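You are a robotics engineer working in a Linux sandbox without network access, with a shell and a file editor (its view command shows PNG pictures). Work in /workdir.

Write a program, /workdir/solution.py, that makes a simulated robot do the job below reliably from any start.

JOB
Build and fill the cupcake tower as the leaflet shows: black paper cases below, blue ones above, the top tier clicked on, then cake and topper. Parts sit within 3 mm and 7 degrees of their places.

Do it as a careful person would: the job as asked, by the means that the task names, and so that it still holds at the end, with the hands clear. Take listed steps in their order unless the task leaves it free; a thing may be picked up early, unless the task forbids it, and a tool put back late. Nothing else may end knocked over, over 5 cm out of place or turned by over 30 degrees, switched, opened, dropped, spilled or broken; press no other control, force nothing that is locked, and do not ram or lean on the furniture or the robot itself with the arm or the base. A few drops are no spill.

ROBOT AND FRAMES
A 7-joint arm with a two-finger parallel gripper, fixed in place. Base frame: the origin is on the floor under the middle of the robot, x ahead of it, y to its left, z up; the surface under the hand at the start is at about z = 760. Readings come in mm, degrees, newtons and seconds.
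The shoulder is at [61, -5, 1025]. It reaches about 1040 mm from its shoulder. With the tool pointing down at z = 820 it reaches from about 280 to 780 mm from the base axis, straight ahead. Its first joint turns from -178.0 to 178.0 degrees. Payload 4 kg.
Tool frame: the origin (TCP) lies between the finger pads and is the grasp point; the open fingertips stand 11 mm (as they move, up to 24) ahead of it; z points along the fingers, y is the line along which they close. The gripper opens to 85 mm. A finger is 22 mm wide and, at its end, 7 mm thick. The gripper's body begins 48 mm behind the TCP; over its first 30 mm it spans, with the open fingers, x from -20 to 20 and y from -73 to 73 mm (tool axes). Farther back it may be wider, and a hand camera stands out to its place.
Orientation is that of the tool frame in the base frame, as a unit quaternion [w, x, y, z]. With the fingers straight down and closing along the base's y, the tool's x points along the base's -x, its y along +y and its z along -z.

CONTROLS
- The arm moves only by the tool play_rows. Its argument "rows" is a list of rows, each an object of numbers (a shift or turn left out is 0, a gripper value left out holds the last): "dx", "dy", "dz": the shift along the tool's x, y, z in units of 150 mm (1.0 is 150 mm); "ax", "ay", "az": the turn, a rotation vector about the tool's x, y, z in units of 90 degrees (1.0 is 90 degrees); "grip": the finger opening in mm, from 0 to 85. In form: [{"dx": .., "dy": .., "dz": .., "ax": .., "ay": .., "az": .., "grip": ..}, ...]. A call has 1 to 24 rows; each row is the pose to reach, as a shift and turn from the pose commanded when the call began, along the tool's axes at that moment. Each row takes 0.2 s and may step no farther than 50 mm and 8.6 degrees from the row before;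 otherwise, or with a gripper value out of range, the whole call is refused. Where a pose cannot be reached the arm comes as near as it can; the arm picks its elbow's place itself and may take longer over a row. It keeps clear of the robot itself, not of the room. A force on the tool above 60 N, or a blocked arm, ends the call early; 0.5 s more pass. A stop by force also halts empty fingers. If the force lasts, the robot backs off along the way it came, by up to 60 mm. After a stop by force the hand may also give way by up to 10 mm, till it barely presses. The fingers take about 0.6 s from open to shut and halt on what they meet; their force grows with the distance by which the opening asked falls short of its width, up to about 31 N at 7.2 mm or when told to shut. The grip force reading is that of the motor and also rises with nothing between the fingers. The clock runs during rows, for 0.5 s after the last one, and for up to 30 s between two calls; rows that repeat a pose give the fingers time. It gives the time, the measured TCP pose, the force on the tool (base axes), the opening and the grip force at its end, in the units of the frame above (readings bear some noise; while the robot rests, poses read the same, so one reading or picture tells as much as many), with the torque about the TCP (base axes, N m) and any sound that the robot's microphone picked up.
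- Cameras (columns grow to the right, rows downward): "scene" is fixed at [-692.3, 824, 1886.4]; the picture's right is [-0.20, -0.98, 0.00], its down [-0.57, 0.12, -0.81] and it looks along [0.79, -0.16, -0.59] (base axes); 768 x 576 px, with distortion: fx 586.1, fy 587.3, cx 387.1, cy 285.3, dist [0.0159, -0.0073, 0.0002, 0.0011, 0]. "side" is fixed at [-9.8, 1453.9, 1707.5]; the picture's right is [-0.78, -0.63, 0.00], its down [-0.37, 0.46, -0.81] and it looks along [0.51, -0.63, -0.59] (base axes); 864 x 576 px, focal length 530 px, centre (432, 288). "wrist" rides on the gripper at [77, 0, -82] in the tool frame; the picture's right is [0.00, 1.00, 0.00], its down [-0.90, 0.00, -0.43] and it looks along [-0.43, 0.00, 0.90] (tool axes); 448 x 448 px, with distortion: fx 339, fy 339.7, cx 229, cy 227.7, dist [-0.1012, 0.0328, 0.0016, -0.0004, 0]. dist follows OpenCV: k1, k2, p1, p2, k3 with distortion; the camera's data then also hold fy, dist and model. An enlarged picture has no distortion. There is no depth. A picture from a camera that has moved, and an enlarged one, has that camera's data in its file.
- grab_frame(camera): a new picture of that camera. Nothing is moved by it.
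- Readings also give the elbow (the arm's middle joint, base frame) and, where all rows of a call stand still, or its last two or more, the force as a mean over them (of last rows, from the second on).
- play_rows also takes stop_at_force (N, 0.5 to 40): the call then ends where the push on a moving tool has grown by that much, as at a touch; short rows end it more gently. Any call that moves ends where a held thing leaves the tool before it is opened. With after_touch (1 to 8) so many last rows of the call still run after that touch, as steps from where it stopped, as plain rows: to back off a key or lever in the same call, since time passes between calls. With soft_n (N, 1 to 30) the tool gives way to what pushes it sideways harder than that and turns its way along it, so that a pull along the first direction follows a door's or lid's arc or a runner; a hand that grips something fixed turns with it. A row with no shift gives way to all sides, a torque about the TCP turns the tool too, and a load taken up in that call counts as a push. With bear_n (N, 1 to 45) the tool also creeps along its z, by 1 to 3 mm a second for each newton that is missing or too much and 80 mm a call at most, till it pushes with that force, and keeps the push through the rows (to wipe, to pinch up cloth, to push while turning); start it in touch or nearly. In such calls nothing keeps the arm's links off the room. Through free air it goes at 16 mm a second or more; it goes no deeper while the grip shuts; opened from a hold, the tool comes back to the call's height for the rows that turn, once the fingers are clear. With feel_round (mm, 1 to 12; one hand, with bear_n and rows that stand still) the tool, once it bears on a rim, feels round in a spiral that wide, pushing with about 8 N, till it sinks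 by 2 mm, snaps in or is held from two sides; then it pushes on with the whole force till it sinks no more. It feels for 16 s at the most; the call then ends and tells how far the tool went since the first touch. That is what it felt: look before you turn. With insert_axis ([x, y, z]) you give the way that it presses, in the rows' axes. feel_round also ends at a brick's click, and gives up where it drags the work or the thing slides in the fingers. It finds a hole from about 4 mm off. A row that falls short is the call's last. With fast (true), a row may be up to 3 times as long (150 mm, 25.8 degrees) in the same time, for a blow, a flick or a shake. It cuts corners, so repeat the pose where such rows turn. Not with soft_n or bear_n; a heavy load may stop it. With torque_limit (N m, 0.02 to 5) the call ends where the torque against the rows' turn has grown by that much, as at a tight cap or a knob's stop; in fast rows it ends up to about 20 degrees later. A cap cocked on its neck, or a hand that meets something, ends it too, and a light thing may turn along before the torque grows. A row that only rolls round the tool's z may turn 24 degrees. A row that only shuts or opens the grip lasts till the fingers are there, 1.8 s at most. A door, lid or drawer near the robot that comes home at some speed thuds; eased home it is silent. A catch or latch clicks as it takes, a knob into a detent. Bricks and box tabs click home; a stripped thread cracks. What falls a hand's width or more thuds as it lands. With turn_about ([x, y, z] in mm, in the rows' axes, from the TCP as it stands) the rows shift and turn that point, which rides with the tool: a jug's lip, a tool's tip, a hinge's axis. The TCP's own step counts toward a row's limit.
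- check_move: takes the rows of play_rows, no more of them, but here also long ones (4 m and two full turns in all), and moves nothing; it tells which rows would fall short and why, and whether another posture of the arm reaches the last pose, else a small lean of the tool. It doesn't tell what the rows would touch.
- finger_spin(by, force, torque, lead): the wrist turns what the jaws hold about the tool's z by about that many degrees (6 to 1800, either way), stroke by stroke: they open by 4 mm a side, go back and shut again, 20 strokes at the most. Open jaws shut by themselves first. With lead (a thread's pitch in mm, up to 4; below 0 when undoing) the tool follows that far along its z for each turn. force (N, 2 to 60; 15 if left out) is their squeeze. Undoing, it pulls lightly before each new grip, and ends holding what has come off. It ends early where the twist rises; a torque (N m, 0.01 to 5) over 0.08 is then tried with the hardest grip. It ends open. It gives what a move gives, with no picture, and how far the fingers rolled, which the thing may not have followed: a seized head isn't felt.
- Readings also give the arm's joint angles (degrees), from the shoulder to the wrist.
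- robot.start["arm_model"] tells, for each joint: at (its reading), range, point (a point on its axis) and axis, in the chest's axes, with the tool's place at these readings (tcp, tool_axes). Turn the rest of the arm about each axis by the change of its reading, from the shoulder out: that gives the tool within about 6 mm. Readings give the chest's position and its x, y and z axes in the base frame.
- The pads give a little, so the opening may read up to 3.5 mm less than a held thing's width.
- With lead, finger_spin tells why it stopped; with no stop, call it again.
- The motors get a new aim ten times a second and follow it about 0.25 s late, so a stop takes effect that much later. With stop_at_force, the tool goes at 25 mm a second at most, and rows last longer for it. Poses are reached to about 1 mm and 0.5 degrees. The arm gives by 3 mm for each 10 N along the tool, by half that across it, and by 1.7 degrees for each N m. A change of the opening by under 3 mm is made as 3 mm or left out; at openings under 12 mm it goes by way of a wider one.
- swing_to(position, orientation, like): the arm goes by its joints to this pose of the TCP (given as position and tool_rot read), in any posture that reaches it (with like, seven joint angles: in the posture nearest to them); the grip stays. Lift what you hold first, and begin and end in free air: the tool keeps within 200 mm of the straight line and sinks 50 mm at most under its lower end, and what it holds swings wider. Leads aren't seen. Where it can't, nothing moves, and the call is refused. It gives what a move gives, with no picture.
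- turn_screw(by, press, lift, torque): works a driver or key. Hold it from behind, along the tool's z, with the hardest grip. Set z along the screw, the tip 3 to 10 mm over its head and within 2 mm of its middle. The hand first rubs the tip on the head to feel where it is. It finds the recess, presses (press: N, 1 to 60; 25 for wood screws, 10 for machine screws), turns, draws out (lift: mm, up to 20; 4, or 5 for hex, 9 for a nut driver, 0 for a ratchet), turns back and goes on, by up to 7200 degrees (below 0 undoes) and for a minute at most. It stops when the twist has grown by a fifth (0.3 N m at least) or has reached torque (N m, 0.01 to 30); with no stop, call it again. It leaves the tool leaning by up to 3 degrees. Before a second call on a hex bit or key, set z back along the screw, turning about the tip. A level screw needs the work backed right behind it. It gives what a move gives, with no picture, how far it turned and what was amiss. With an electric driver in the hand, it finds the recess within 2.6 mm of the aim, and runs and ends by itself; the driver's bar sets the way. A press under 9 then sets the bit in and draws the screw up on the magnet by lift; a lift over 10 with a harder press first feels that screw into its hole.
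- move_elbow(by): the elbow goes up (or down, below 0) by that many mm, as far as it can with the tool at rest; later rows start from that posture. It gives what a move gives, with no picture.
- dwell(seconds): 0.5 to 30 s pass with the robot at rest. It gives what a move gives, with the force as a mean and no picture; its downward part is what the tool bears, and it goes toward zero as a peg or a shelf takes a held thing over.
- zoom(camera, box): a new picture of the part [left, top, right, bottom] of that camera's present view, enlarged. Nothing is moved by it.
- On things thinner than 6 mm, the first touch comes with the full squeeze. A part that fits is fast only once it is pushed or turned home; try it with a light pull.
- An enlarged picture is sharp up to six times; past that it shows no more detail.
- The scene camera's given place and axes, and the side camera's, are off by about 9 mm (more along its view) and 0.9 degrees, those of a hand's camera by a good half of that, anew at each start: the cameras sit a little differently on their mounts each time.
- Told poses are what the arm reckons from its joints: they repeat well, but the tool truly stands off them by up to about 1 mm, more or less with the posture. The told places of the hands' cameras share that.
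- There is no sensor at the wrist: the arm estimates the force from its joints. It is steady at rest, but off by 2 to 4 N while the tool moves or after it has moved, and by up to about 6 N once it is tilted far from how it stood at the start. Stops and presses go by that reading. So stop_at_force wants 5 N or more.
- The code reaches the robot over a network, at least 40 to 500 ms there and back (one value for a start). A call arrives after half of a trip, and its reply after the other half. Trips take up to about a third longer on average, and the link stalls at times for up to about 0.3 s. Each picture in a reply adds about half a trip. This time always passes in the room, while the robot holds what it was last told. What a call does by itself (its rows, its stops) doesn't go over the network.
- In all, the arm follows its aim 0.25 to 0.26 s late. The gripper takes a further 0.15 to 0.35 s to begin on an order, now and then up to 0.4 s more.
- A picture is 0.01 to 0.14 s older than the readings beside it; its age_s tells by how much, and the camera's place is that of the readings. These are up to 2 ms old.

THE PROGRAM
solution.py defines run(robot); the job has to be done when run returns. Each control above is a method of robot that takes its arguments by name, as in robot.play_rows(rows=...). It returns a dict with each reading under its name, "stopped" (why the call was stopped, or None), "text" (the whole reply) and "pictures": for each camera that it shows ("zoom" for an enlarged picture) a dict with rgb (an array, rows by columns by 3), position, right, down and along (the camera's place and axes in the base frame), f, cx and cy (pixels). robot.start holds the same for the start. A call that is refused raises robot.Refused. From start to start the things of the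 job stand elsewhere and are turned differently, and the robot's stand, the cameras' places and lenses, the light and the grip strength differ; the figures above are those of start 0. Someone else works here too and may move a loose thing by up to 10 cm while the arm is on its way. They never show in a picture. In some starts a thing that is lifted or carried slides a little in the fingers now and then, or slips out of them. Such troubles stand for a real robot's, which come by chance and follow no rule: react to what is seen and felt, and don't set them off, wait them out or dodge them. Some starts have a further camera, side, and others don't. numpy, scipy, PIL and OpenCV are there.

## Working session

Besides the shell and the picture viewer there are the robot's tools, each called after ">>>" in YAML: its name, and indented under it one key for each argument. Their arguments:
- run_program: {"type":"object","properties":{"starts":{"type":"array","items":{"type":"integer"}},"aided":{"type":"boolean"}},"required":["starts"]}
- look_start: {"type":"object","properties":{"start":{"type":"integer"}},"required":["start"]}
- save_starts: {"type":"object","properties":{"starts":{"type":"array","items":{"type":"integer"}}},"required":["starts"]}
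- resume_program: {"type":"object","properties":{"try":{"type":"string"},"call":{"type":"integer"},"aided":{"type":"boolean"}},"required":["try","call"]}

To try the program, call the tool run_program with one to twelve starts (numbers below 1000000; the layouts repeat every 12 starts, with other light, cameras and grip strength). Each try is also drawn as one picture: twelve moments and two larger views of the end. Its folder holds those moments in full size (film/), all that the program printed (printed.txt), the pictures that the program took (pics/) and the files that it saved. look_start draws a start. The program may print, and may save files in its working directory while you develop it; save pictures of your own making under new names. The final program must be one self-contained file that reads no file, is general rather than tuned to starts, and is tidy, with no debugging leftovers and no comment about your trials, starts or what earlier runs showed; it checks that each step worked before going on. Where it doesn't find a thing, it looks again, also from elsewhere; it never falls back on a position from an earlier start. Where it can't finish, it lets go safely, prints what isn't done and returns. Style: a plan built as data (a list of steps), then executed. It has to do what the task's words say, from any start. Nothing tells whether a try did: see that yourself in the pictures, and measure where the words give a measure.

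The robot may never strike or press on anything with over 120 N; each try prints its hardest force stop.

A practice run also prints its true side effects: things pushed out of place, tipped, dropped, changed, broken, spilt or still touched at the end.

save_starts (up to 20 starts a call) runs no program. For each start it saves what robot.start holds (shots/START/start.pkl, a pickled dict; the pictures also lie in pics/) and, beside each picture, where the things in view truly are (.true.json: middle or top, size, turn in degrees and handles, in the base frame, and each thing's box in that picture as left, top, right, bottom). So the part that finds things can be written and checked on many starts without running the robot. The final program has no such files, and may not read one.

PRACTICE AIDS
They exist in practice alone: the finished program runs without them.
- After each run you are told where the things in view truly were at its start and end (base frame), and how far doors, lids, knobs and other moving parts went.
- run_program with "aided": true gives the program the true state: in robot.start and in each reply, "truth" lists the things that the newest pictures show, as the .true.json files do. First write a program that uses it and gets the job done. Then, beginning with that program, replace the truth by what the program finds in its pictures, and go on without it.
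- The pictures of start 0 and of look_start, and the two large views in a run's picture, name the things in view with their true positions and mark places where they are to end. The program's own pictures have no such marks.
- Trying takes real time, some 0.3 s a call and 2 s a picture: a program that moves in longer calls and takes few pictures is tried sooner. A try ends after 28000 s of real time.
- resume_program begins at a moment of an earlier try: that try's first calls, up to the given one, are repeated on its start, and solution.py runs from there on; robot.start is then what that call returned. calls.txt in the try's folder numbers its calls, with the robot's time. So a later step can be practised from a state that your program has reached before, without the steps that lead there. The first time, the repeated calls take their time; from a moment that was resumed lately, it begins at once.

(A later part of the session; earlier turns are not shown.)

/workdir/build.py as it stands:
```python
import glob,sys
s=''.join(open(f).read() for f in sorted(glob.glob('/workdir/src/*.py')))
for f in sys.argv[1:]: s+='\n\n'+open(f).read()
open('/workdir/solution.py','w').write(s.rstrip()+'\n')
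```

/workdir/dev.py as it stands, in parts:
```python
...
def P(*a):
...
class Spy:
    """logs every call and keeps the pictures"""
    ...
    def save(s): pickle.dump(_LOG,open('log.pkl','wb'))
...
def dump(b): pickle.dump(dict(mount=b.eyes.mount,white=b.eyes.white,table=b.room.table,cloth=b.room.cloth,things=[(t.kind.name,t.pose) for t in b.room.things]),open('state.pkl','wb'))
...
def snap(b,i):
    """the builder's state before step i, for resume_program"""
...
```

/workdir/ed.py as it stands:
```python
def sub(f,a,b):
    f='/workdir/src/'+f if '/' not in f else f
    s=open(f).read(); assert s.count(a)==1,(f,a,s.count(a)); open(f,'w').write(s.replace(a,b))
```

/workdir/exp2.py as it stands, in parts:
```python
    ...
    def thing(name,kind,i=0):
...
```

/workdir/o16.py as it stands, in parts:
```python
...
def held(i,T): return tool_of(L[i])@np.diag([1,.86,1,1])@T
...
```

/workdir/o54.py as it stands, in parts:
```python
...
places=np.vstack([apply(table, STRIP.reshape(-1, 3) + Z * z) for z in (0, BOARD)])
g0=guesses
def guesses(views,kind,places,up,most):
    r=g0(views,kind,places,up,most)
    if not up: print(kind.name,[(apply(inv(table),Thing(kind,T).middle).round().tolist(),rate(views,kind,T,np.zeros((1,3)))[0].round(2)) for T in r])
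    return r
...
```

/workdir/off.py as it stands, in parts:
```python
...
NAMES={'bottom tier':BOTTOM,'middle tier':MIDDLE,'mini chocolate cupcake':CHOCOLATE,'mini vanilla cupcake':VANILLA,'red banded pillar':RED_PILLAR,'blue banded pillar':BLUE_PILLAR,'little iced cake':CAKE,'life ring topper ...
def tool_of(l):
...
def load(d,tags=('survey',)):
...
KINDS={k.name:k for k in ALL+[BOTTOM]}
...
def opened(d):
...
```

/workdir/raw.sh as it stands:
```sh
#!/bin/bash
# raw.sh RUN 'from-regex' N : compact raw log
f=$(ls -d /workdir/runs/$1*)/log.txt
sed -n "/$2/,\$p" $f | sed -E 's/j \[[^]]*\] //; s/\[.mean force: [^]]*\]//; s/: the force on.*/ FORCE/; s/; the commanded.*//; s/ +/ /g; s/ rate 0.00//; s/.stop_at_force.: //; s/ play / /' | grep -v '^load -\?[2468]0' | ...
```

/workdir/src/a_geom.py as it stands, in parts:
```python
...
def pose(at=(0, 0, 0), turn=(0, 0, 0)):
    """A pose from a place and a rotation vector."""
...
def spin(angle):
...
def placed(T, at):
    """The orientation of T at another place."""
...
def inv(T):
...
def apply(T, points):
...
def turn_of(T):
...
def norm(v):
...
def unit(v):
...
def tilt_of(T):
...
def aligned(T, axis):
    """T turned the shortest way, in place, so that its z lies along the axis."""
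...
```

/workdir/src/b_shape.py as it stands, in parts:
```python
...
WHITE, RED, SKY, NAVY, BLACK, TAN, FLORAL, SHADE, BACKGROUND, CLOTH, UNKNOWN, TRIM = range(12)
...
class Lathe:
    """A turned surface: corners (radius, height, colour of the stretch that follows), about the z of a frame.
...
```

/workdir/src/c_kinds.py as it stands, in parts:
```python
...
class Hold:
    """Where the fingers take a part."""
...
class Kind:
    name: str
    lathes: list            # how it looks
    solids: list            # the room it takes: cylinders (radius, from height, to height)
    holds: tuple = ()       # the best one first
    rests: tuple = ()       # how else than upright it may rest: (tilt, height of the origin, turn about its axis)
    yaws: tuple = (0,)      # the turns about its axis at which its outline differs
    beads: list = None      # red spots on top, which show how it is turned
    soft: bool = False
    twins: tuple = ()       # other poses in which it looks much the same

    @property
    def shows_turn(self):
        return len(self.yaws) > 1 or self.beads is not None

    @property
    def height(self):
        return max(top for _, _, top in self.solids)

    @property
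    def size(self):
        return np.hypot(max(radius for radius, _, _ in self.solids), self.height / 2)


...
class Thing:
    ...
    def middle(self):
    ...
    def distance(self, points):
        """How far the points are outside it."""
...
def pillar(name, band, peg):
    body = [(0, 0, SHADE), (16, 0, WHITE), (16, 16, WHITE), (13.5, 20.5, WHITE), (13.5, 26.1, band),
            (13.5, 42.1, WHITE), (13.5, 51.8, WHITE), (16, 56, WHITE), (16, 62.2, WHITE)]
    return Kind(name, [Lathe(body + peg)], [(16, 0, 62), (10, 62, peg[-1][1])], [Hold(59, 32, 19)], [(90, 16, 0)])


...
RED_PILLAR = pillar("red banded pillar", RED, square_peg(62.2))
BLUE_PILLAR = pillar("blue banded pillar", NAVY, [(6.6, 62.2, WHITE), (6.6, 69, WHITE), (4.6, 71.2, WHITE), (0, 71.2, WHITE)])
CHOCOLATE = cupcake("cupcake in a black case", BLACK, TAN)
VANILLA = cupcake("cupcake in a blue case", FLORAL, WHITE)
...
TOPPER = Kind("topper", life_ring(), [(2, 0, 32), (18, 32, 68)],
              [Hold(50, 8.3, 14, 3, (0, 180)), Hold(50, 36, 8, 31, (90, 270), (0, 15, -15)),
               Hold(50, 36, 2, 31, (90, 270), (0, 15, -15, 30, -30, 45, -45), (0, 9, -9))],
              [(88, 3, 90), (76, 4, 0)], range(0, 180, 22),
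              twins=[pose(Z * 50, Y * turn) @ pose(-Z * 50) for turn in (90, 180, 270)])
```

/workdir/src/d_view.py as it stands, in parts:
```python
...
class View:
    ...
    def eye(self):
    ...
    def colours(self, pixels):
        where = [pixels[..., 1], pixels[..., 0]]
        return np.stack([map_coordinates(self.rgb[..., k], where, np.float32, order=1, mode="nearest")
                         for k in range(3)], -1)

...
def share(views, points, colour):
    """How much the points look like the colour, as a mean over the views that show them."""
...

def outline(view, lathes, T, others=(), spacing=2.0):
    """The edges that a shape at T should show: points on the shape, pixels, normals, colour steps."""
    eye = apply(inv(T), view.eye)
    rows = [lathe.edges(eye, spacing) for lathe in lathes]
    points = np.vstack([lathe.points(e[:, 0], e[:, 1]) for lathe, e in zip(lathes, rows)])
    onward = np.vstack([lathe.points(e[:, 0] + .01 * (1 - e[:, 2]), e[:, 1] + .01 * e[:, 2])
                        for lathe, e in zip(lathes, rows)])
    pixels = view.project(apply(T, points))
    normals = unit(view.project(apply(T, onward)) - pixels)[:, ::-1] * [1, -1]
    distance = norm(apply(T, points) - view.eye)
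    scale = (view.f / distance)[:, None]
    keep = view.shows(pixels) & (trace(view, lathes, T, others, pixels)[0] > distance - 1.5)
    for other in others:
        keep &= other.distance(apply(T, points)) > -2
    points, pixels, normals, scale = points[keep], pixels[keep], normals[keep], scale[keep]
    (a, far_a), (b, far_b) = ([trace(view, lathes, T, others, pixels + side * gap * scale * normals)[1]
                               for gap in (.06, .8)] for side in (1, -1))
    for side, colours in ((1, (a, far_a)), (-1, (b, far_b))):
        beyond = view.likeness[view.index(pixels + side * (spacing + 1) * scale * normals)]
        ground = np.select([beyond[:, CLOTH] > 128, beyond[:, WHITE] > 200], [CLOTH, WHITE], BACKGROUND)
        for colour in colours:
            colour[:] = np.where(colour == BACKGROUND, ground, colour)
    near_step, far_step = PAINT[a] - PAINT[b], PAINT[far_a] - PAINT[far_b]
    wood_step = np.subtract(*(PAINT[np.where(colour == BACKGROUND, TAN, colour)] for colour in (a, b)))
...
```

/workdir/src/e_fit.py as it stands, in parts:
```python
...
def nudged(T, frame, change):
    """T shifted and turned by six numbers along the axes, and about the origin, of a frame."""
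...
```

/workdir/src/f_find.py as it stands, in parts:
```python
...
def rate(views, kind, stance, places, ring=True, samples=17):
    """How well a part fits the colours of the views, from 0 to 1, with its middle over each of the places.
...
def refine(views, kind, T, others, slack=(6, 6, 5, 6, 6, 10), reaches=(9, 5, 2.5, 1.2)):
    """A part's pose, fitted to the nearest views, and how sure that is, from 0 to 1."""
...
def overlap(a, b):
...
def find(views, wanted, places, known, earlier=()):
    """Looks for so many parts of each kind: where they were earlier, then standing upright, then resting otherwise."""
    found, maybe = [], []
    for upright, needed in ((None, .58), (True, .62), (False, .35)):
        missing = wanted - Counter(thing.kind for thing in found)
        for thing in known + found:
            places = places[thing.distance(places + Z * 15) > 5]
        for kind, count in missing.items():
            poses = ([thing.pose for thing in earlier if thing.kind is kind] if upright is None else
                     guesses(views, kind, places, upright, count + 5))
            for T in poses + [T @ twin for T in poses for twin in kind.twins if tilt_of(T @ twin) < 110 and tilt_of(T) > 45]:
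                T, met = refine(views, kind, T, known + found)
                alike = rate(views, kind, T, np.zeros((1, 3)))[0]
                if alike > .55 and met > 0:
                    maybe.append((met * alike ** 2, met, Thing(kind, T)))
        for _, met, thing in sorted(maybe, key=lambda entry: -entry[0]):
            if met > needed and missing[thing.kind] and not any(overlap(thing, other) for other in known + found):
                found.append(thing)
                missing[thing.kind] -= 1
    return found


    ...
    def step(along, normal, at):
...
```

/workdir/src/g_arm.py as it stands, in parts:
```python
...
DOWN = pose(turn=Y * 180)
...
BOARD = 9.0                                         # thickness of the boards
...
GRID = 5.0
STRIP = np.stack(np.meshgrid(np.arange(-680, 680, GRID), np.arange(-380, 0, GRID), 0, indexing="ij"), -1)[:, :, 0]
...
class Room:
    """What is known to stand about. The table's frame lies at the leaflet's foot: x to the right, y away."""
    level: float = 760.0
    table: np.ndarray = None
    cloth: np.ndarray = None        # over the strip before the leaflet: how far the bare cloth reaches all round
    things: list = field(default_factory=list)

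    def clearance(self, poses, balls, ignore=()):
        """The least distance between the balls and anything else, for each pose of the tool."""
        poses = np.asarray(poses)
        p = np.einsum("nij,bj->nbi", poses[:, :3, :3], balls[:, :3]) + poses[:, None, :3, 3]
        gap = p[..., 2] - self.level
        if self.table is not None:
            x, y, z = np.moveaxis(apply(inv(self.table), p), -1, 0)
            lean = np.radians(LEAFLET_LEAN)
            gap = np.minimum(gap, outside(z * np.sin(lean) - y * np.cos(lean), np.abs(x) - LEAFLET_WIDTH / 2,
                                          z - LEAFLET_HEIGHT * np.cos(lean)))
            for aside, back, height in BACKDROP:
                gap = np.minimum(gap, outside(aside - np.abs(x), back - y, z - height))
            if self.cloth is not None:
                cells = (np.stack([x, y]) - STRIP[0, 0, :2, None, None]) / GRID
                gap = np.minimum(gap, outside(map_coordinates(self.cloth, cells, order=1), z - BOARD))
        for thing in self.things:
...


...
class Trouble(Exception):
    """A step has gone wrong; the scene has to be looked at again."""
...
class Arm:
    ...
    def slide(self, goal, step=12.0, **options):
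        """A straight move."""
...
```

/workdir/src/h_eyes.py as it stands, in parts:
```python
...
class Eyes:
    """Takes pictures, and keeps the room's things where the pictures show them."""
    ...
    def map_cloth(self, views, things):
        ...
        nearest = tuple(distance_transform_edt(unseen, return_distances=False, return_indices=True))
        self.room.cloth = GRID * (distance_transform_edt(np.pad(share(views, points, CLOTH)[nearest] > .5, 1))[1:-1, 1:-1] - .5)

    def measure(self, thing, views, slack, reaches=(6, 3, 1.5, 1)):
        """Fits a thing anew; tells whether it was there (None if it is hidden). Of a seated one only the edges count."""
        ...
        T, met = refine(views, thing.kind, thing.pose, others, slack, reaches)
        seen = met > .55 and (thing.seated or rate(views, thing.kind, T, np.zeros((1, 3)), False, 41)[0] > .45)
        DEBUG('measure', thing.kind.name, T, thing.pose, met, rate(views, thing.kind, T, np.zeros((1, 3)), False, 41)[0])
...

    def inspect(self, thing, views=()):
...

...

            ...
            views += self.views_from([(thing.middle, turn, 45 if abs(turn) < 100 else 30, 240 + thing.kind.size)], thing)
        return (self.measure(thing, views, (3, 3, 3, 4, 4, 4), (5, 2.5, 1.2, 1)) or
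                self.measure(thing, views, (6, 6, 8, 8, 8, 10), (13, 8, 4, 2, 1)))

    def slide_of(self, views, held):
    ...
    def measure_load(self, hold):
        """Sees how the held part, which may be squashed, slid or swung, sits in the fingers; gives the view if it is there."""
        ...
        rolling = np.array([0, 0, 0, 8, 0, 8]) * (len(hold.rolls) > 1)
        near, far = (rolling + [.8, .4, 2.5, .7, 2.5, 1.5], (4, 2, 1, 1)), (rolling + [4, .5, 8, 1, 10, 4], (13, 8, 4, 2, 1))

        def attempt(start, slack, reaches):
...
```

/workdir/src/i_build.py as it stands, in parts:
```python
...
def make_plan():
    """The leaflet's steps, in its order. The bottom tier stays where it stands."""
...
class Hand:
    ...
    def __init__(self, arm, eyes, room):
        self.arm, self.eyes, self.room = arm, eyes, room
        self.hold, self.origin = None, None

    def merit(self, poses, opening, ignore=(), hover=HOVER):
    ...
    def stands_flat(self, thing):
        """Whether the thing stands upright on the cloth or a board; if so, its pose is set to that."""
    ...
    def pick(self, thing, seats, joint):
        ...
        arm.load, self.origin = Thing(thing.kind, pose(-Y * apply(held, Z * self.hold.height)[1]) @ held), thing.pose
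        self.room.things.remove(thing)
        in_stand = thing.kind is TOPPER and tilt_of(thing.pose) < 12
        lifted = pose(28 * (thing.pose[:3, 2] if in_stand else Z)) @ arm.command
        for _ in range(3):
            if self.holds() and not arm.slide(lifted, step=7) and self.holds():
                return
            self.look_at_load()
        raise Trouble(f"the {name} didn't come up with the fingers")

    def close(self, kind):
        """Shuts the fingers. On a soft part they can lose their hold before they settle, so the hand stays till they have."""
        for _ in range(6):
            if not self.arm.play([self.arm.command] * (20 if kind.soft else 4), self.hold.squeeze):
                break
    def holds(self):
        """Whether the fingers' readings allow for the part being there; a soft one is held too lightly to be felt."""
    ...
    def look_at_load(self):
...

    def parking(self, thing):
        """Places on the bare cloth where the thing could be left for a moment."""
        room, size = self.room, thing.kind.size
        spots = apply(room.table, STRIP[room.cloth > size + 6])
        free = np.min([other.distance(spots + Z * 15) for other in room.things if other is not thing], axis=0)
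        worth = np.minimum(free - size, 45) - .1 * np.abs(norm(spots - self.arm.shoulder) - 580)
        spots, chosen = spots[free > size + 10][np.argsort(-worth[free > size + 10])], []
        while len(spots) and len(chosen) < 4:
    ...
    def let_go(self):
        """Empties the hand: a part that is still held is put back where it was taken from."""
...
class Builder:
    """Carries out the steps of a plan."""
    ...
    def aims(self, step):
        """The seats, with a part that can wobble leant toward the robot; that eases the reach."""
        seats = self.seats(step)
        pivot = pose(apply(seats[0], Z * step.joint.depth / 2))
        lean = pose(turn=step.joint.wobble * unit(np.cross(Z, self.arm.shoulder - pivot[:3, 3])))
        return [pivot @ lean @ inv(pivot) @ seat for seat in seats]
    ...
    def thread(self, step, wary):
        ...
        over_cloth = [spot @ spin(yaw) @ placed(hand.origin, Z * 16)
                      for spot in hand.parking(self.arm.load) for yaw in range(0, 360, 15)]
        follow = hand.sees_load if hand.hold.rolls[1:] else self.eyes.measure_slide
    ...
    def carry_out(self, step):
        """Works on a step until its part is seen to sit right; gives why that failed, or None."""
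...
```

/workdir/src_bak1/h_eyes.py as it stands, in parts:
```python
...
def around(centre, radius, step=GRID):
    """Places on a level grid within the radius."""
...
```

```bash
cd /workdir && export OMP_NUM_THREADS=1 OPENBLAS_NUM_THREADS=1; sed -i 's/^print(\[(n\[-10:\].*/import off; off.guesses=guesses/' o54.py; sed -i 's/    if not up: print(kind.name/    if kind is CHOCOLATE: print(up,len(places),kind.name/' o54.py; python3 o54.py
```

```text
True 38298 cupcake in a black case [([-275.0, -100.0, 36.0], np.float64(0.88)), ([-210.0, -185.0, 36.0], np.float64(0.87)), ([-290.0, -255.0, 36.0], np.float64(0.83)), ([-430.0, -90.0, 36.0], np.float64(0.75)), ([-370.0, -245.0, 36.0], np.float64(0.76)), ([-355.0, -95.0, 36.0], np.float64(0.59)), ([-280.0, -180.0, 36.0], np.float64(0.55)), ([-295.0, -80.0, 28.0], np.float64(0.45)), ([-400.0, -160.0, 28.0], np.float64(0.45)), ([-175.0, -245.0, 36.0], np.float64(0.48))]
False 34151 cupcake in a black case [([-525.0, -205.0, 22.0], np.float64(0.68)), ([-195.0, -160.0, 31.0], np.float64(0.51)), ([30.0, -380.0, 31.0], np.float64(0.5)), ([-385.0, -90.0, 22.0], np.float64(0.53)), ([-270.0, -130.0, 31.0], np.float64(0.53)), ([-410.0, -135.0, 22.0], np.float64(0.53))]
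15 ['cupcake in a black case']
True 38298 cupcake in a black case [([-275.0, -100.0, 36.0], np.float64(0.86)), ([-210.0, -185.0, 36.0], np.float64(0.86)), ([-290.0, -255.0, 36.0], np.float64(0.81)), ([-370.0, -245.0, 36.0], np.float64(0.78)), ([-430.0, -90.0, 36.0], np.float64(0.76)), ([-350.0, -100.0, 36.0], np.float64(0.59)), ([-280.0, -180.0, 36.0], np.float64(0.55)), ([-400.0, -170.0, 28.0], np.float64(0.45))]
False 33950 cupcake in a black case [([-525.0, -205.0, 22.0], np.float64(0.69)), ([90.0, -340.0, 31.0], np.float64(0.56)), ([235.0, -370.0, 22.0], np.float64(0.53)), ([245.0, -340.0, 31.0], np.float64(0.52)), ([-385.0, -90.0, 22.0], np.float64(0.51)), ([35.0, -350.0, 22.0], np.float64(0.49))]
15 ['cupcake in a black case']
```

```bash
cd /workdir && export OMP_NUM_THREADS=1 OPENBLAS_NUM_THREADS=1; cat >> o54.py <<'E'
    T=g0(views,CHOCOLATE,places[norm((places-[-53,787,0])[:,:2])<45],False,1)[0]
    T2,met=refine(views,CHOCOLATE,T,f); th=Thing(CHOCOLATE,T2)
    print(th.middle.round(),met,rate(views,CHOCOLATE,T2,np.zeros((1,3))),[o.kind.name for o in f if overlap(th,o)])
E
sed -i 's/    if kind is CHOCOLATE: print(up.*/    if kind is CHOCOLATE and not up: T=r[0]; T2,met=refine(views,kind,T,[]); print("G",T.round(2)[:3].tolist(),Thing(kind,T2).middle.round(),tilt_of(T2),met,rate(views,kind,T2,np.zeros((1,3))))/' o54.py; python3 o54.py
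```

```text
G [[-0.03, -0.98, -0.17, -45.3], [0.15, -0.17, 0.97, 765.01], [-0.99, 0.0, 0.16, 777.63]] [-51. 791. 784.] 81.76538638240459 0.2331288343558282 [0.67803699]
15 ['cupcake in a black case']
[-57. 790. 783.] 0.5878787878787879 [0.67495732] []
G [[-0.03, -0.98, -0.17, -45.3], [0.15, -0.17, 0.97, 765.01], [-0.99, 0.0, 0.16, 777.63]] [-50. 792. 782.] 80.45790779633599 0.17695473251028807 [0.70216584]
15 ['cupcake in a black case']
[-56. 790. 783.] 0.6680161943319838 [0.71705096] []
```

```bash
cd /workdir && grep -n 'pillar.* t[89][0-9]\.\|pillar.* t9' runs/0{28,32,34}*/log.txt | grep measure | sed -E 's/runs\///; s/\/log.txt//; s/ d \[.*met/ met/' | cut -c1-130; ./raw.sh 034_start56 '=== step 9 ' 22 | cut -c1-110
```

```text
028_start44:332:measure anded pillar [731.8  84.6 775.6] y-30.4 t89.8 met 0.92 rate 0.73
028_start44:338:measure anded pillar [732.1  84.8 774.9] y-25.6 t89.9 met 0.94 rate 0.80
032_start47:47:measure anded pillar [489.  235.9 776.6] y141.8 t89.9 met 1.00 rate 1.01
032_start47:54:measure anded pillar [488.7 235.8 776.3] y145.6 t90.0 met 0.96 rate 0.96
034_start55:128:measure anded pillar [472.7  76.5 802.8] y-38.1 t89.6 met 0.72 rate 1.01
034_start55:133:measure anded pillar [473.   76.3 801.8] y-49.5 t87.4 met 0.90 rate 0.89
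034_start56:406:measure anded pillar [732.   83.9 775.8] y-11.9 t89.9 met 0.92 rate 0.92
034_start56:412:measure anded pillar [731.9  84.  775.5] y-25.8 t89.9 met 0.91 rate 0.91
034_start56:437:measure anded pillar [775.1  -5.3 775.8] y-96.9 t89.9 met 0.95 rate 0.91
034_start56:443:measure anded pillar [775.1  -4.5 775.6] y-113.6 t89.6 met 0.94 rate 0.94
034_start59:49:measure anded pillar [488.4 234.8 775.5] y139.6 t89.8 met 1.00 rate 1.01
034_start59:57:measure anded pillar [489.2 234.6 775.6] y140.0 t89.9 met 0.98 rate 0.97
=== step 9 blue banded pillar call 311
merits [-inf]
 #312 22 708.8 [579.3, 227.4, 982.1] F [0.0, 1.4, 0.6] o 85.0 0.1 
 #313 19 713.3 [682.1, 122.8, 922.3] F [1.0, -0.9, -0.4] o 85.0 0.2 
 #314 pic 95 after [168, 168, 292, 292]
 #315 22 718.9 [688.5, 58.1, 923.5] F [-0.3, 1.4, 0.1] o 85.0 0.1 
 #316 22 724.0 [694.0, -6.5, 922.7] F [-0.4, 1.4, 0.0] o 85.0 0.0 
 #317 3 725.3 [694.3, -15.6, 922.6] F [-1.7, 1.6, 0.2] o 85.0 0.1 
 #318 pic 96 after [170, 167, 294, 291]
measure anded pillar [732. 83.9 775.8] y-11.9 t89.9 d [ 0.2 -0.6 -0.7] [0.5 0.5 0.5] met 0.92 rate 0.92
 #319 4 g=52.0 728.1 [694.2, -15.4, 922.5] F [-1.6, 1.6, 0.2] o 52.3 0.1 ']
 #320 move 0 {'by': 200} 729.9 [694.3, -15.5, 922.6] F [1.2, 1.8, 0.2] o 52.3 0.1 ['out of reach, approached a
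 #321 17 734.0 [748.9, 41.4, 922.3] F [0.5, 0.8, 0.2] o 52.3 0.1 
 #322 2 735.1 [773.3, 43.2, 868.9] F [-0.6, 0.4, 0.4] o 52.3 0.2 
 #323 pic 97 hover [144, 168, 318, 342]
measure anded pillar [731.9 84. 775.5] y-25.8 t89.9 d [-0.2 0. -0.3] [-0. -0. 0.1] met 0.91 rate 0.91
 #324 2 736.6 [774.2, 43.0, 848.4] F [-0.3, 0.9, 0.2] o 52.3 0.1 
 #325 5 {7} 739.5 [773.7, 43.2, 792.4] F [-1.4, 0.6, 0.2] o 52.3 0.1 
 #326 4 g=0.0 741.6 [773.6, 43.3, 792.2] F [-1.1, 0.5, 0.0] o 31.2 27.7 ']
 #327 4 743.1 [774.2, 43.5, 821.0] F [-1.4, 1.0, -0.5] o 31.2 27.6 
 #328 4 744.7 [764.0, 41.9, 881.8] F [-0.8, 0.1, -0.3] o 31.2 27.8 
 #329 13 748.0 [744.6, -55.3, 882.5] F [-0.4, 0.3, 0.9] o 31.2 27.7 
```

```bash
cd /workdir && export OMP_NUM_THREADS=1 OPENBLAS_NUM_THREADS=1; ./raw.sh 034_start56 '#329 ' 14 | cut -c1-120
python3 - <<'E'
from ed import sub
sub('d_view.py','''def outline(view, lathes, T, others=(), spacing=2.0):
    """The edges that a shape at T should show: points on the shape, pixels, normals, colour steps."""
''','''def open_edges(view, lathes, T, others, spacing):
    """The edges of a shape at T that nothing hides: points on the shape, pixels, normals, pixels per mm."""
''')
sub('d_view.py','''    points, pixels, normals, scale = points[keep], pixels[keep], normals[keep], scale[keep]
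''','''    return points[keep], pixels[keep], normals[keep], scale[keep]


def sharpness(views, kind, T):
    """How well a shape's edges show by light and shade alone, as they do on a ground of its own colour."""
    steps = []
    for view in views:
        _, pixels, normals, scale = open_edges(view, kind.lathes, T, (), 1.0)
        lines = pixels[:, None] + np.linspace(-1, 1, 9)[:, None] * (scale * normals)[:, None]
        grey = np.log(view.colours(lines).mean(axis=2) + 20)
        steps.append(np.abs(grey[:, 2:] - grey[:, :-2]).max(axis=1))
    return np.minimum(np.concatenate(steps), .1).mean()


def outline(view, lathes, T, others=(), spacing=2.0):
    """The edges at which a shape at T should show a step in colour: as open_edges, with those steps."""
    points, pixels, normals, scale = open_edges(view, lathes, T, others, spacing)
''')
E
cat > o55.py <<'E'
from off import *
import re
FL=pose(Z*34.1,X*180)@pose(-Z*34.1)
for run,kind in (('028_start44',BLUE_PILLAR),('032_start47',RED_PILLAR),('034_start55',RED_PILLAR),('034_start56',BLUE_PILLAR),('034_start59',RED_PILLAR)):
    L,S,V=opened(run); pics=[]
    for l in open(glob.glob(f'runs/{run}*')[0]+'/log.txt'):
        m=re.search(r'pic (\d+)',l)
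        if m: pics.append(int(m[1]))
        if re.search(r'measure anded pillar.* t[89]\d\.',l) and L[pics[-1]]['tag']!='hover':
            o=np.array([float(x) for x in re.findall(r'-?\d+\.\d*',l)[:3]]); views=[V(i) for i in pics[-2:]]
            c=np.array([t for t in L[pics[-1]]['truth'] if NAMES[t['name']] is kind][0]['centre'])
            T=aligned(pose(o),unit((c-o)*[1,1,0]))
            if run.endswith('55'): T=T@FL
            T=max((T0 for T0 in [nudged(T,pose(c),[0,0,0,0,0,a]) for a in (0,)]),key=lambda T:0)
            out=[]
            for H in (T,T@FL):
                H,met=refine(views,kind,H,[],(3,3,3,4,4,4),(5,2.5,1.2,1)); out.append('met %.2f sharp %.4f %s'%(met,sharpness(views,kind,H),[round(sharpness([v],kind,H),4) for v in views]))
            print(run,' | '.join(out))
E
python3 o55.py | sed 's/np.float32//g'
```

```text
 #329 13 748.0 [744.6, -55.3, 882.5] F [-0.4, 0.3, 0.9] o 31.2 27.7 
 #330 4 749.5 [743.2, -54.2, 816.6] F [-0.9, 1.1, 0.2] o 31.2 27.6 
 #331 pic 98 load [83, 150, 381, 448]
load anded pillar [-57.6 -0.3 16.5] y-179.4 t89.6 d [ 0.7 -0.5 -0.1] [ 0. -0.4 0.4] met 0.99
 #332 2 {8} 751.5 [743.9, -54.5, 796.2] F [0.7, 1.4, 1.5] o 31.2 28.0 
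 #333 1 {6} 752.4 [744.9, -54.6, 792.4] F [-0.8, 1.5, 3.0] o 31.2 27.4 
short 0.20385823937044734
 #334 4 g=44.0 754.3 [744.7, -54.5, 791.5] F [-1.1, 1.4, 1.3] o 44.1 0.0 ']
 #335 7 756.3 [744.9, -54.2, 866.3] F [0.4, 1.5, 0.1] o 44.1 0.0 
merits [-inf]
 #336 2 757.9 [745.1, -53.9, 920.3] F [-1.5, 1.2, 1.8] o 44.1 0.1 
 #337 22 763.0 [716.7, -6.8, 921.0] F [0.5, 1.2, 1.4] o 44.1 0.0 
 #338 21 767.9 [690.8, 37.3, 920.7] F [0.6, -0.9, 0.4] o 44.1 0.0 
 #339 4 g=85.0 769.8 [690.6, 37.1, 920.8] F [0.7, -0.9, 0.5] o 85.0 0.1 ']
028_start44 met 0.92 sharp 0.0745 [(0.0735), (0.0755)] | met 0.64 sharp 0.0583 [(0.0586), (0.058)]
032_start47 met 1.00 sharp 0.0711 [(0.0697), (0.0727)] | met 0.70 sharp 0.0573 [(0.0607), (0.0543)]
034_start55 met 0.95 sharp 0.0651 [(0.0648), (0.0656)] | met 0.75 sharp 0.0519 [(0.0543), (0.0498)]
034_start56 met 0.92 sharp 0.0759 [(0.0756), (0.0761)] | met 0.64 sharp 0.0593 [(0.0599), (0.0585)]
034_start56 met 0.95 sharp 0.0755 [(0.078), (0.0731)] | met 0.60 sharp 0.0552 [(0.0524), (0.0584)]
034_start59 met 1.00 sharp 0.0724 [(0.0716), (0.0732)] | met 0.70 sharp 0.0585 [(0.0623), (0.0552)]
```

```bash
cd /workdir && export OMP_NUM_THREADS=1 OPENBLAS_NUM_THREADS=1
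python3 - <<'E'
from ed import sub
sub('c_kinds.py','''    return Kind(name, [Lathe(body + peg)], [(16, 0, 62), (10, 62, peg[-1][1])], [Hold(59, 32, 19)], [(90, 16, 0)])
''','''    return Kind(name, [Lathe(body + peg)], [(16, 0, 62), (10, 62, peg[-1][1])], [Hold(59, 32, 19)], [(90, 16, 0)],
                twins=[pose(Z * 68.2, X * 180)])
''')
sub('c_kinds.py','''    @property
    def size(self):
        return np.hypot(max(radius for radius, _, _ in self.solids), self.height / 2)
''','''    @property
    def size(self):
        return np.hypot(max(radius for radius, _, _ in self.solids), self.height / 2)

    def twins_of(self, T):
        """The other poses that a lying part could be mistaken to have."""
        return [T @ twin for twin in self.twins if tilt_of(T) > 45 and tilt_of(T @ twin) < 110]
''')
sub('f_find.py','''            for T in poses + [T @ twin for T in poses for twin in kind.twins if tilt_of(T @ twin) < 110 and tilt_of(T) > 45]:
''','''            swung = [nudged(T, pose(Thing(kind, T).middle), np.r_[0, 0, 0, Z * turn])
                     for T in poses if tilt_of(T) > 45 and kind.soft for turn in (25, -25)]
            for T in poses + swung + [twin for T in poses for twin in kind.twins_of(T)]:
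''')
sub('h_eyes.py','''        return (self.measure(thing, views, (3, 3, 3, 4, 4, 4), (5, 2.5, 1.2, 1)) or
                self.measure(thing, views, (6, 6, 8, 8, 8, 10), (13, 8, 4, 2, 1)))
''','''        near, far = ((3, 3, 3, 4, 4, 4), (5, 2.5, 1.2, 1)), ((6, 6, 8, 8, 8, 10), (13, 8, 4, 2, 1))
        twins = [refine(views, thing.kind, T, others, *near)[0] for T in [thing.pose, *thing.kind.twins_of(thing.pose)]]
        if len(twins) > 1:
            P('twins', [round(float(sharpness(views, thing.kind, T)), 4) for T in twins])
            thing.pose = max(twins, key=lambda T: sharpness(views, thing.kind, T))
        return self.measure(thing, views, *near) or self.measure(thing, views, *far)
''')
E
grep -l 'topper.* t[789][0-9]\.' runs/03*/log.txt; grep -n -B8 'measure topper.* t[789][0-9]\.' runs/03[13]*/log.txt | grep -E 'pic|measure topper' | cut -c1-140
```

```text
runs/031_start44/log.txt
runs/032_start46/log.txt
runs/033_start44/log.txt
runs/031_start44/log.txt-56-  #523 pic 16 survey [169, 169, 285, 285]
runs/031_start44/log.txt-60-  #527 pic 17 survey [171, 169, 287, 285]
runs/031_start44/log.txt:61:measure topper [665.3  73.6 768.1] y84.7 t91.5 d [-0.1  1.2  4.4] [-1.6  3.8 -1. ] met 0.67 rate 0.89
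runs/031_start44/log.txt-66-  #532 pic 18 hover [149, 157, 309, 317]
runs/031_start44/log.txt:67:measure topper [665.9  73.6 767.8] y84.6 t91.3 d [ 0.7  0.  -0.3] [-0.5 -0.1 -0.1] met 0.67 rate 0.97
runs/031_start44/log.txt-111-  #571 pic 31 survey [170, 170, 286, 286]
runs/031_start44/log.txt-115-  #575 pic 32 survey [171, 168, 289, 286]
runs/031_start44/log.txt:116:measure topper [721.5 118.9 774.8] y-6.0 t98.9 d [-1.  -0.   4.1] [ 4.1 -0.5  1.1] met 0.72 rate 0.93
runs/031_start44/log.txt-158-  #612 pic 45 survey [171, 168, 287, 284]
runs/031_start44/log.txt-162-  #616 pic 46 survey [171, 167, 287, 283]
runs/031_start44/log.txt:163:measure topper [722.5 119.2 773.1] y-6.7 t97.8 d [ 0.5  0.3 -1.5] [-1.8  1.9 -0.6] met 0.76 rate 0.98
runs/031_start44/log.txt-202-  #650 pic 59 survey [172, 169, 288, 285]
runs/031_start44/log.txt-206-  #654 pic 60 survey [170, 168, 286, 284]
runs/031_start44/log.txt:207:measure topper [722.2 118.9 773.6] y-6.5 t98.0 d [-0.5 -0.2  1.4] [1.6 0.8 0.1] met 0.75 rate 0.97
runs/031_start44/log.txt-243-  #685 pic 73 survey [170, 168, 286, 284]
runs/031_start44/log.txt-247-  #689 pic 74 survey [170, 167, 286, 283]
runs/031_start44/log.txt:248:measure topper [722.4 119.1 773.4] y-6.4 t98.1 d [ 0.3 -0.2  2.7] [ 2.2 -1.7 -0.1] met 0.78 rate 0.97
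runs/033_start44/log.txt-56-  #523 pic 16 survey [170, 170, 286, 286]
runs/033_start44/log.txt-60-  #527 pic 17 survey [171, 168, 287, 284]
runs/033_start44/log.txt:61:measure topper [718.6 118.3 773.7] y-4.0 t98.1 d [-0.2  0.3  0.1] [-0.2  3.8  0.6] met 0.77 rate 0.96
runs/033_start44/log.txt-67-  #533 pic 18 hover [154, 107, 318, 271]
runs/033_start44/log.txt:68:measure topper [719.  119.6 773.3] y-4.6 t97.0 d [ 0.5  1.3 -0.4] [-1.1 -0.7 -0.6] met 0.78 rate 0.98
runs/033_start44/log.txt-72-  #537 pic 19 hover [159, 108, 327, 276]
runs/033_start44/log.txt:73:measure topper [718.6 119.4 773.4] y-4.8 t97.0 d [-0.4 -0.2  0. ] [-0.1  0.  -0.2] met 0.83 rate 0.95
```

```bash
cd /workdir && export OMP_NUM_THREADS=1 OPENBLAS_NUM_THREADS=1
python3 - <<'E'
from ed import sub
sub('h_eyes.py','''        twins = [refine(views, thing.kind, T, others, *near)[0] for T in [thing.pose, *thing.kind.twins_of(thing.pose)]]
        if len(twins) > 1:
            P('twins', [round(float(sharpness(views, thing.kind, T)), 4) for T in twins])
            thing.pose = max(twins, key=lambda T: sharpness(views, thing.kind, T))
''','''        if thing.kind.twins_of(thing.pose):
            ways = [refine(views, thing.kind, T, others, *near)[0] for T in [thing.pose, *thing.kind.twins_of(thing.pose)]]
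            P('twins', [round(float(sharpness(views, thing.kind, T)), 4) for T in ways])
            thing.pose = max(ways, key=lambda T: sharpness(views, thing.kind, T))
''')
E
cat > o56.py <<'E'
from off import *
for run,ids in (('031_start44',(16,17)),('031_start44',(31,32)),('033_start44',(16,17))):
    L,S,V=opened(run); views=[V(i) for i in ids]; t=[t for t in L[ids[0]]['truth'] if 'topper' in t['name']][0]; print(t['centre'],t['tilt'])
    c=np.array(t['centre']); pl=np.vstack([around(placed(np.eye(4),[c[0],c[1],z])[:3,3],20,4) for z in (760,769)])
    T=guesses(views,TOPPER,pl,False,1)[0]; T=refine(views,TOPPER,T,[])[0]
    for H in [T,*TOPPER.twins_of(T)]:
        H,met=refine(views,TOPPER,H,[],(3,3,3,4,4,4),(5,2.5,1.2,1)); print('  ',Thing(TOPPER,H).middle.round(),'t%.0f met %.2f sharp %.4f'%(tilt_of(H),met,sharpness(views,TOPPER,H)))
E
python3 o56.py
```

```text
[717.0, 86.0, 769.0] 98
   [716.  85. 769.] t97 met 0.84 sharp 0.0812
   [699.  71. 767.] t92 met 0.66 sharp 0.0770
   [714.  53. 764.] t81 met 0.64 sharp 0.0758
   [731.  68. 766.] t88 met 0.66 sharp 0.0761
[719.0, 87.0, 768.0] 98
   [701.  72. 767.] t90 met 0.58 sharp 0.0759
   [714.  54. 765.] t82 met 0.59 sharp 0.0757
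   [732.  68. 767.] t90 met 0.57 sharp 0.0757
   [718.  86. 770.] t99 met 0.72 sharp 0.0801
[717.0, 86.0, 769.0] 98
   [699.  70. 767.] t91 met 0.66 sharp 0.0771
   [714.  53. 764.] t82 met 0.65 sharp 0.0770
   [731.  68. 766.] t89 met 0.64 sharp 0.0767
   [716.  85. 769.] t98 met 0.79 sharp 0.0818
```

```bash
cd /workdir && export OMP_NUM_THREADS=1 OPENBLAS_NUM_THREADS=1
python3 - <<'E'
from ed import sub
# signed cloth map, spots on the boards
sub('h_eyes.py','''        self.room.cloth = GRID * (distance_transform_edt(np.pad(share(views, points, CLOTH)[nearest] > .5, 1))[1:-1, 1:-1] - .5)
''','''        bare = np.pad(share(views, points, CLOTH)[nearest] > .5, 1)
        self.room.cloth = GRID * np.where(bare, distance_transform_edt(bare) - .5, .5 - distance_transform_edt(~bare))[1:-1, 1:-1]
''')
sub('g_arm.py','''    cloth: np.ndarray = None        # over the strip before the leaflet: how far the bare cloth reaches all round
''','''    cloth: np.ndarray = None        # over the strip before the leaflet: how far bare cloth reaches all round; below 0 off it
''')
sub('i_build.py','''        self.hold, self.origin = None, None
''','''        self.hold, self.origin, self.vacated = None, None, []
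''')
sub('i_build.py','''    def parking(self, thing):
        """Places on the bare cloth where the thing could be left for a moment."""
        room, size = self.room, thing.kind.size
        spots = apply(room.table, STRIP[room.cloth > size + 6])
        free = np.min([other.distance(spots + Z * 15) for other in room.things if other is not thing], axis=0)
        worth = np.minimum(free - size, 45) - .1 * np.abs(norm(spots - self.arm.shoulder) - 580)
''','''    def parking(self, thing, boards=True):
        """Places near by where the thing could be left for a moment: on the bare cloth, or where parts stood on a board."""
        room, size = self.room, thing.kind.size
        inland = apply(room.table, STRIP[room.cloth < -size] + Z * BOARD)
        spots = np.vstack([apply(room.table, STRIP[room.cloth > size + 6])] +
                          [inland[norm(inland - place) < 25] for place in self.vacated if boards])
        free = np.min([other.distance(spots + Z * 15) for other in room.things if other is not thing], axis=0)
        worth = np.minimum(free - size, 45) - .1 * np.abs(norm(spots - self.arm.shoulder) - 580)
        worth -= .05 * norm(spots - thing.middle)
''')
sub('i_build.py','''                      for spot in hand.parking(self.arm.load) for yaw in range(0, 360, 15)]''',
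'''                      for spot in hand.parking(Thing(step.kind, hand.origin), boards=False) for yaw in range(0, 360, 15)]''')
sub('i_build.py','''        self.room.things.remove(thing)
        in_stand = thing.kind is TOPPER and tilt_of(thing.pose) < 12
        lifted = pose(28 * (thing.pose[:3, 2] if in_stand else Z)) @ arm.command
        for _ in range(3):
            if self.holds() and not arm.slide(lifted, step=7) and self.holds():
                return
            self.look_at_load()
        raise Trouble(f"the {name} didn't come up with the fingers")
''','''        self.room.things.remove(thing)
        if self.stands_flat(thing):
            self.vacated.append(thing.pose[:3, 3])
        in_stand = thing.kind is TOPPER and tilt_of(thing.pose) < 12
        lifted = pose(28 * (thing.pose[:3, 2] if in_stand else Z)) @ arm.command
        for _ in range(3):
            stopped = not self.holds() or arm.slide(lifted, step=7)
            if stopped or not self.holds() or arm.reply["grip_force"] < .3:
                self.look_at_load()
            if not stopped:
                return
        raise Trouble(f"the {name} didn't come up with the fingers")
''')
sub('h_eyes.py','''        seen = met > .55 and (thing.seated or rate(''','''        seen = met > .45 if thing.seated else met > .55 and (rate(''')
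sub('h_eyes.py','''met > .55 and (rate(views, thing.kind, T, np.zeros((1, 3)), False, 41)[0] > .45)''','''met > .55 and rate(views, thing.kind, T, np.zeros((1, 3)), False, 41)[0] > .45''')
sub('h_eyes.py','''        near, far = (rolling + [.8, .4, 2.5, .7, 2.5, 1.5], (4, 2, 1, 1)), (rolling + [4, .5, 8, 1, 10, 4], (13, 8, 4, 2, 1))
''','''        near = (rolling + [.8, .4, 2.5, .7, 2.5, 1.5], (4, 2, 1, 1))
        far = (rolling + [4, .5, 8, 5 if held.kind.soft else 1, 10, 4], (13, 8, 4, 2, 1))
''')
sub('i_build.py','''        """The seats, with a part that can wobble leant toward the robot; that eases the reach."""
        seats = self.seats(step)
        pivot = pose(apply(seats[0], Z * step.joint.depth / 2))
''','''        """The seats. A part that can wobble is set against the near side of its hole, where it stays more upright."""
        seats = self.seats(step)
        pivot = pose(apply(seats[0], -Z * step.joint.depth))
''')
E
cat > o57.py <<'E'
from off import *
class A: pass
def test(run,i,at,yaw,kind):
    L,S,V=opened(run); v=V(i); tl=tool_of(L[i]); arm=A(); arm.pose=tl; arm.opening=L[i]['state']['opening']
    arm.load=Thing(kind,pose(at)@DOWN@spin(180-yaw)); arm.carried=lambda:[Thing(kind,tl@arm.load.pose)]
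    e=Eyes.__new__(Eyes); e.arm=arm; e.room=Room(); e.view=lambda *a:v
    import off; off.DEBUG=lambda w,n,T,T0,met,r:print('  ',T[:3,3].round(1),turn_of(T@inv(T0)).round(1),round(met,2))
    r=e.measure_load(kind.holds[0]); print(bool(r),arm.load.pose[:3,3].round(1),tilt_of(tl@arm.load.pose).round(1))
test('034_start58',35,[0,0,35.6],-45.1,CHOCOLATE)
test('034_start58',84,[0.3,0,36.2],105.4,VANILLA)
E
python3 o57.py; cat fake.py | head -50
```

```text
   [-0.3 -0.  37.7] [-0.4 -0.7 -0. ] 0.43
   [ 0.1  0.2 38.2] [-0.5  0.3  0. ] 0.4
   [ 0.4  3.1 36.6] [-6.2 -1.  -2. ] 0.92
True [ 0.4  3.1 36.6] 6.4
   [ 0.8  0.8 35.9] [-0.1  1.2  0.2] 0.81
True [ 0.8  0.8 35.9] 1.0
# offline planning test: a robot that follows rows exactly, eyes that always agree
from off import *
import off
class Fake:
    Refused=KeyError
    def __init__(s,start): s.start=start; s.n=0; s.rows=0; s.state=dict(start); s.arm=None
    def play_rows(s,rows,**kw):
        s.n+=1; s.rows+=len(rows); r=rows[-1]; a=s.arm
        Ts=[a.command@pose(np.array([r['dx'],r['dy'],r['dz']])*150,np.array([r['ax'],r['ay'],r['az']])*90) for r in rows]
        for A,B in zip([a.pose]+Ts,Ts): assert norm(A[:3,3]-B[:3,3])<50 and norm(turn_of(inv(A)@B))<8.6,(norm(turn_of(inv(A)@B)))
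        sp,tw,be,ro=a.posture([a.pose]+Ts); ro=np.unwrap(ro,period=360); ro-=360*np.round((ro[0]-s.state['joint angles'][6])/360)
        x,y,z,w=Rotation.from_matrix(Ts[-1][:3,:3]).as_quat(); o=r.get('grip',s.state['opening'])
        if 'grip' in r and s.b.hand.hold and o<s.b.hand.hold.width: o=s.b.hand.hold.width
        s.state=dict(position=Ts[-1][:3,3].tolist(),tool_rot=[w,x,y,z],opening=o,grip_force=5,stopped=None,text='click',**{'joint angles':[0,0,0,0,tw[-1],be[-1],ro[-1]]}); return s.state
    def __getattr__(s,k): return lambda **kw:s.state
def setup(st):
    S=pickle.load(open(f'runs/008_start{st}/found.pkl','rb')); start=pickle.load(open(f'shots/{st%12}/start.pkl','rb'))
    f=Fake(start); plan=make_plan(); b=Builder(f,plan); f.arm=b.arm; f.b=b
    b.room.table,b.room.cloth,b.room.level=S['table'],S['cloth'],S['table'][2,3]
    b.room.things=[Thing(KINDS[n],T) for n,T in S['things']]; plan[0].thing=b.room.things[0]; plan[0].thing.seated=True
    b.eyes.view=lambda *a,**k:type('V',(),dict(eye=(b.arm.pose@LENS)[:3,3])); b.eyes.measure=lambda *a,**k:True; b.hand.look_at_load=lambda *a:[]; b.eyes.measure_slide=b.hand.sees_load=lambda:True
    return f,plan,b
if __name__=='__main__':
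  for st in map(int,sys.argv[1:]):
    f,plan,b=setup(st); t0=time.time(); o=[]
    pk=b.hand.pick
    def spy(thing,seats,joint):
        t=tilt_of(thing.pose); pk(thing,seats,joint); o.append(('[park t%d>%d]'%(t,tilt_of(seats[0])) if joint is TABLE else '[t%d]'%t if t>9 else '')+"%d"%(180-tilt_of(b.arm.load.pose))+("x" if thing.kind is TOPPER and b.hand.hold.width>20 else ""))
    b.hand.pick=spy
    for step in plan[1:]:
        try: b.judge(step,b.put(step,True),1); assert step.thing
        except Trouble as e:
            o.append(str(e)); b.arm.load=None; t=Thing(step.kind,b.seats(step)[0],True); step.thing=t; b.room.things.append(t)
    print(st,f.n,f.rows,'%.0fs'%(time.time()-t0),' '.join(o),flush=True)
```

```bash
cd /workdir && export OMP_NUM_THREADS=1 OPENBLAS_NUM_THREADS=1
python3 - <<'E'
from ed import sub
sub('/workdir/fake.py','''    b.room.things=[Thing(KINDS''','''    bare=S['cloth']>0; b.room.cloth=np.where(bare,S['cloth'],GRID*(.5-distance_transform_edt(~bare)))
    b.room.things=[Thing(KINDS''')
sub('/workdir/fake.py','''    b.hand.pick=spy
''','''    b.hand.pick=spy; rl=b.hand.release
    def spy2(seat):
        if norm(seat[:2,3]-b.room.things[0].pose[:2,3])>100: o.append('<d%d z%d y%d>'%(norm(seat[:3,3]-b.hand.origin[:3,3]),*apply(inv(b.room.table),seat[:3,3])[[2,1]].round()))
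        return rl(seat)
    b.hand.release=spy2
''')
sub('/workdir/fake.py',"b.eyes.measure=lambda *a,**k:True;","b.eyes.measure=b.eyes.inspect=lambda *a,**k:True;")
E
(python3 fake.py 24 25 26 27 28 29 > v/f1.txt 2>&1 &  python3 fake.py 30 31 32 33 34 35 > v/f2.txt 2>&1; wait); cat v/f1.txt v/f2.txt
```

```text
24 218 1378 11s 0 0 0 0 10 10 17 0 0 0 0 10 18 0 0 0
25 219 1372 10s 0 0 0 0 0 10 9 0 0 0 0 18 26 10 9 0
26 248 1590 15s 0 0 0 0 0 0 0 0 0 0 0 10 [park t79>81]90 <d177 z27 y-230> [park t81>0]26 <d33 z9 y-250> 0 9 0 0
27 237 1474 12s 0 0 0 0 10 17 [park t78>81]89 <d162 z26 y-235> [t81]26 0 0 0 0 9 10 0 [t13]18 0
28 231 1451 11s 0 0 0 0 0 0 10 0 0 0 9 10 [park t80>0]34 <d39 z0 y-285> 0 9 0 0
29 224 1488 11s 0 0 0 0 0 10 10 0 0 0 0 0 9 [t20]17 0 0
30 219 1403 14s 0 0 0 0 0 9 26 0 0 0 0 26 18 0 0 0
31 225 1478 9s 0 0 0 0 0 0 0 0 0 0 0 0 0 [t26]18 0 0
32 237 1470 11s 0 0 0 0 0 10 18 0 [park t89>0]77 <d77 z0 y-210> 9 0 0 10 17 10 0 0
33 220 1426 9s 0 0 0 0 0 0 10 0 0 0 0 10 [t78]25 10 0 0
34 246 1498 13s 0 0 0 0 0 0 10 0 0 0 0 10 [park t80>81]78 <d154 z26 y-259> [park t81>0]35 <d36 z9 y-270> 0 10 0 0
35 238 1512 13s [park t89>0]45 <d58 z0 y-295> 0 0 0 0 0 0 18 0 0 0 0 0 10 10 0 0
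```

```bash
cd /workdir && cat > exp13.py <<'E'
SKIP=(2,3,4,5,6,7,10,11,12,13)
def run(robot):
    robot=Spy(robot); b=Builder(robot,make_plan())
    try:
        for i,step in list(enumerate(b.plan))+[(16,b.plan[16])]*4:
            if i in SKIP: continue
            if step.thing: step.thing.seated=False; step.thing=None
            snap(b,i); P('=== step',i,step.kind.name,'call',robot.n); f=b.carry_out(step)
            if i==0: dump(b)
            if i==16: print([t['tilt'] for t in robot.truth if 'topper' in t['name']],end=' ')
            if f: b.hand.let_go(); P('FAILED',f); print('FAILED',i,f); break
        else: print('DONE')
    finally: robot.save()
E
python3 build.py dev.py exp13.py
```

```text
(no output)
```

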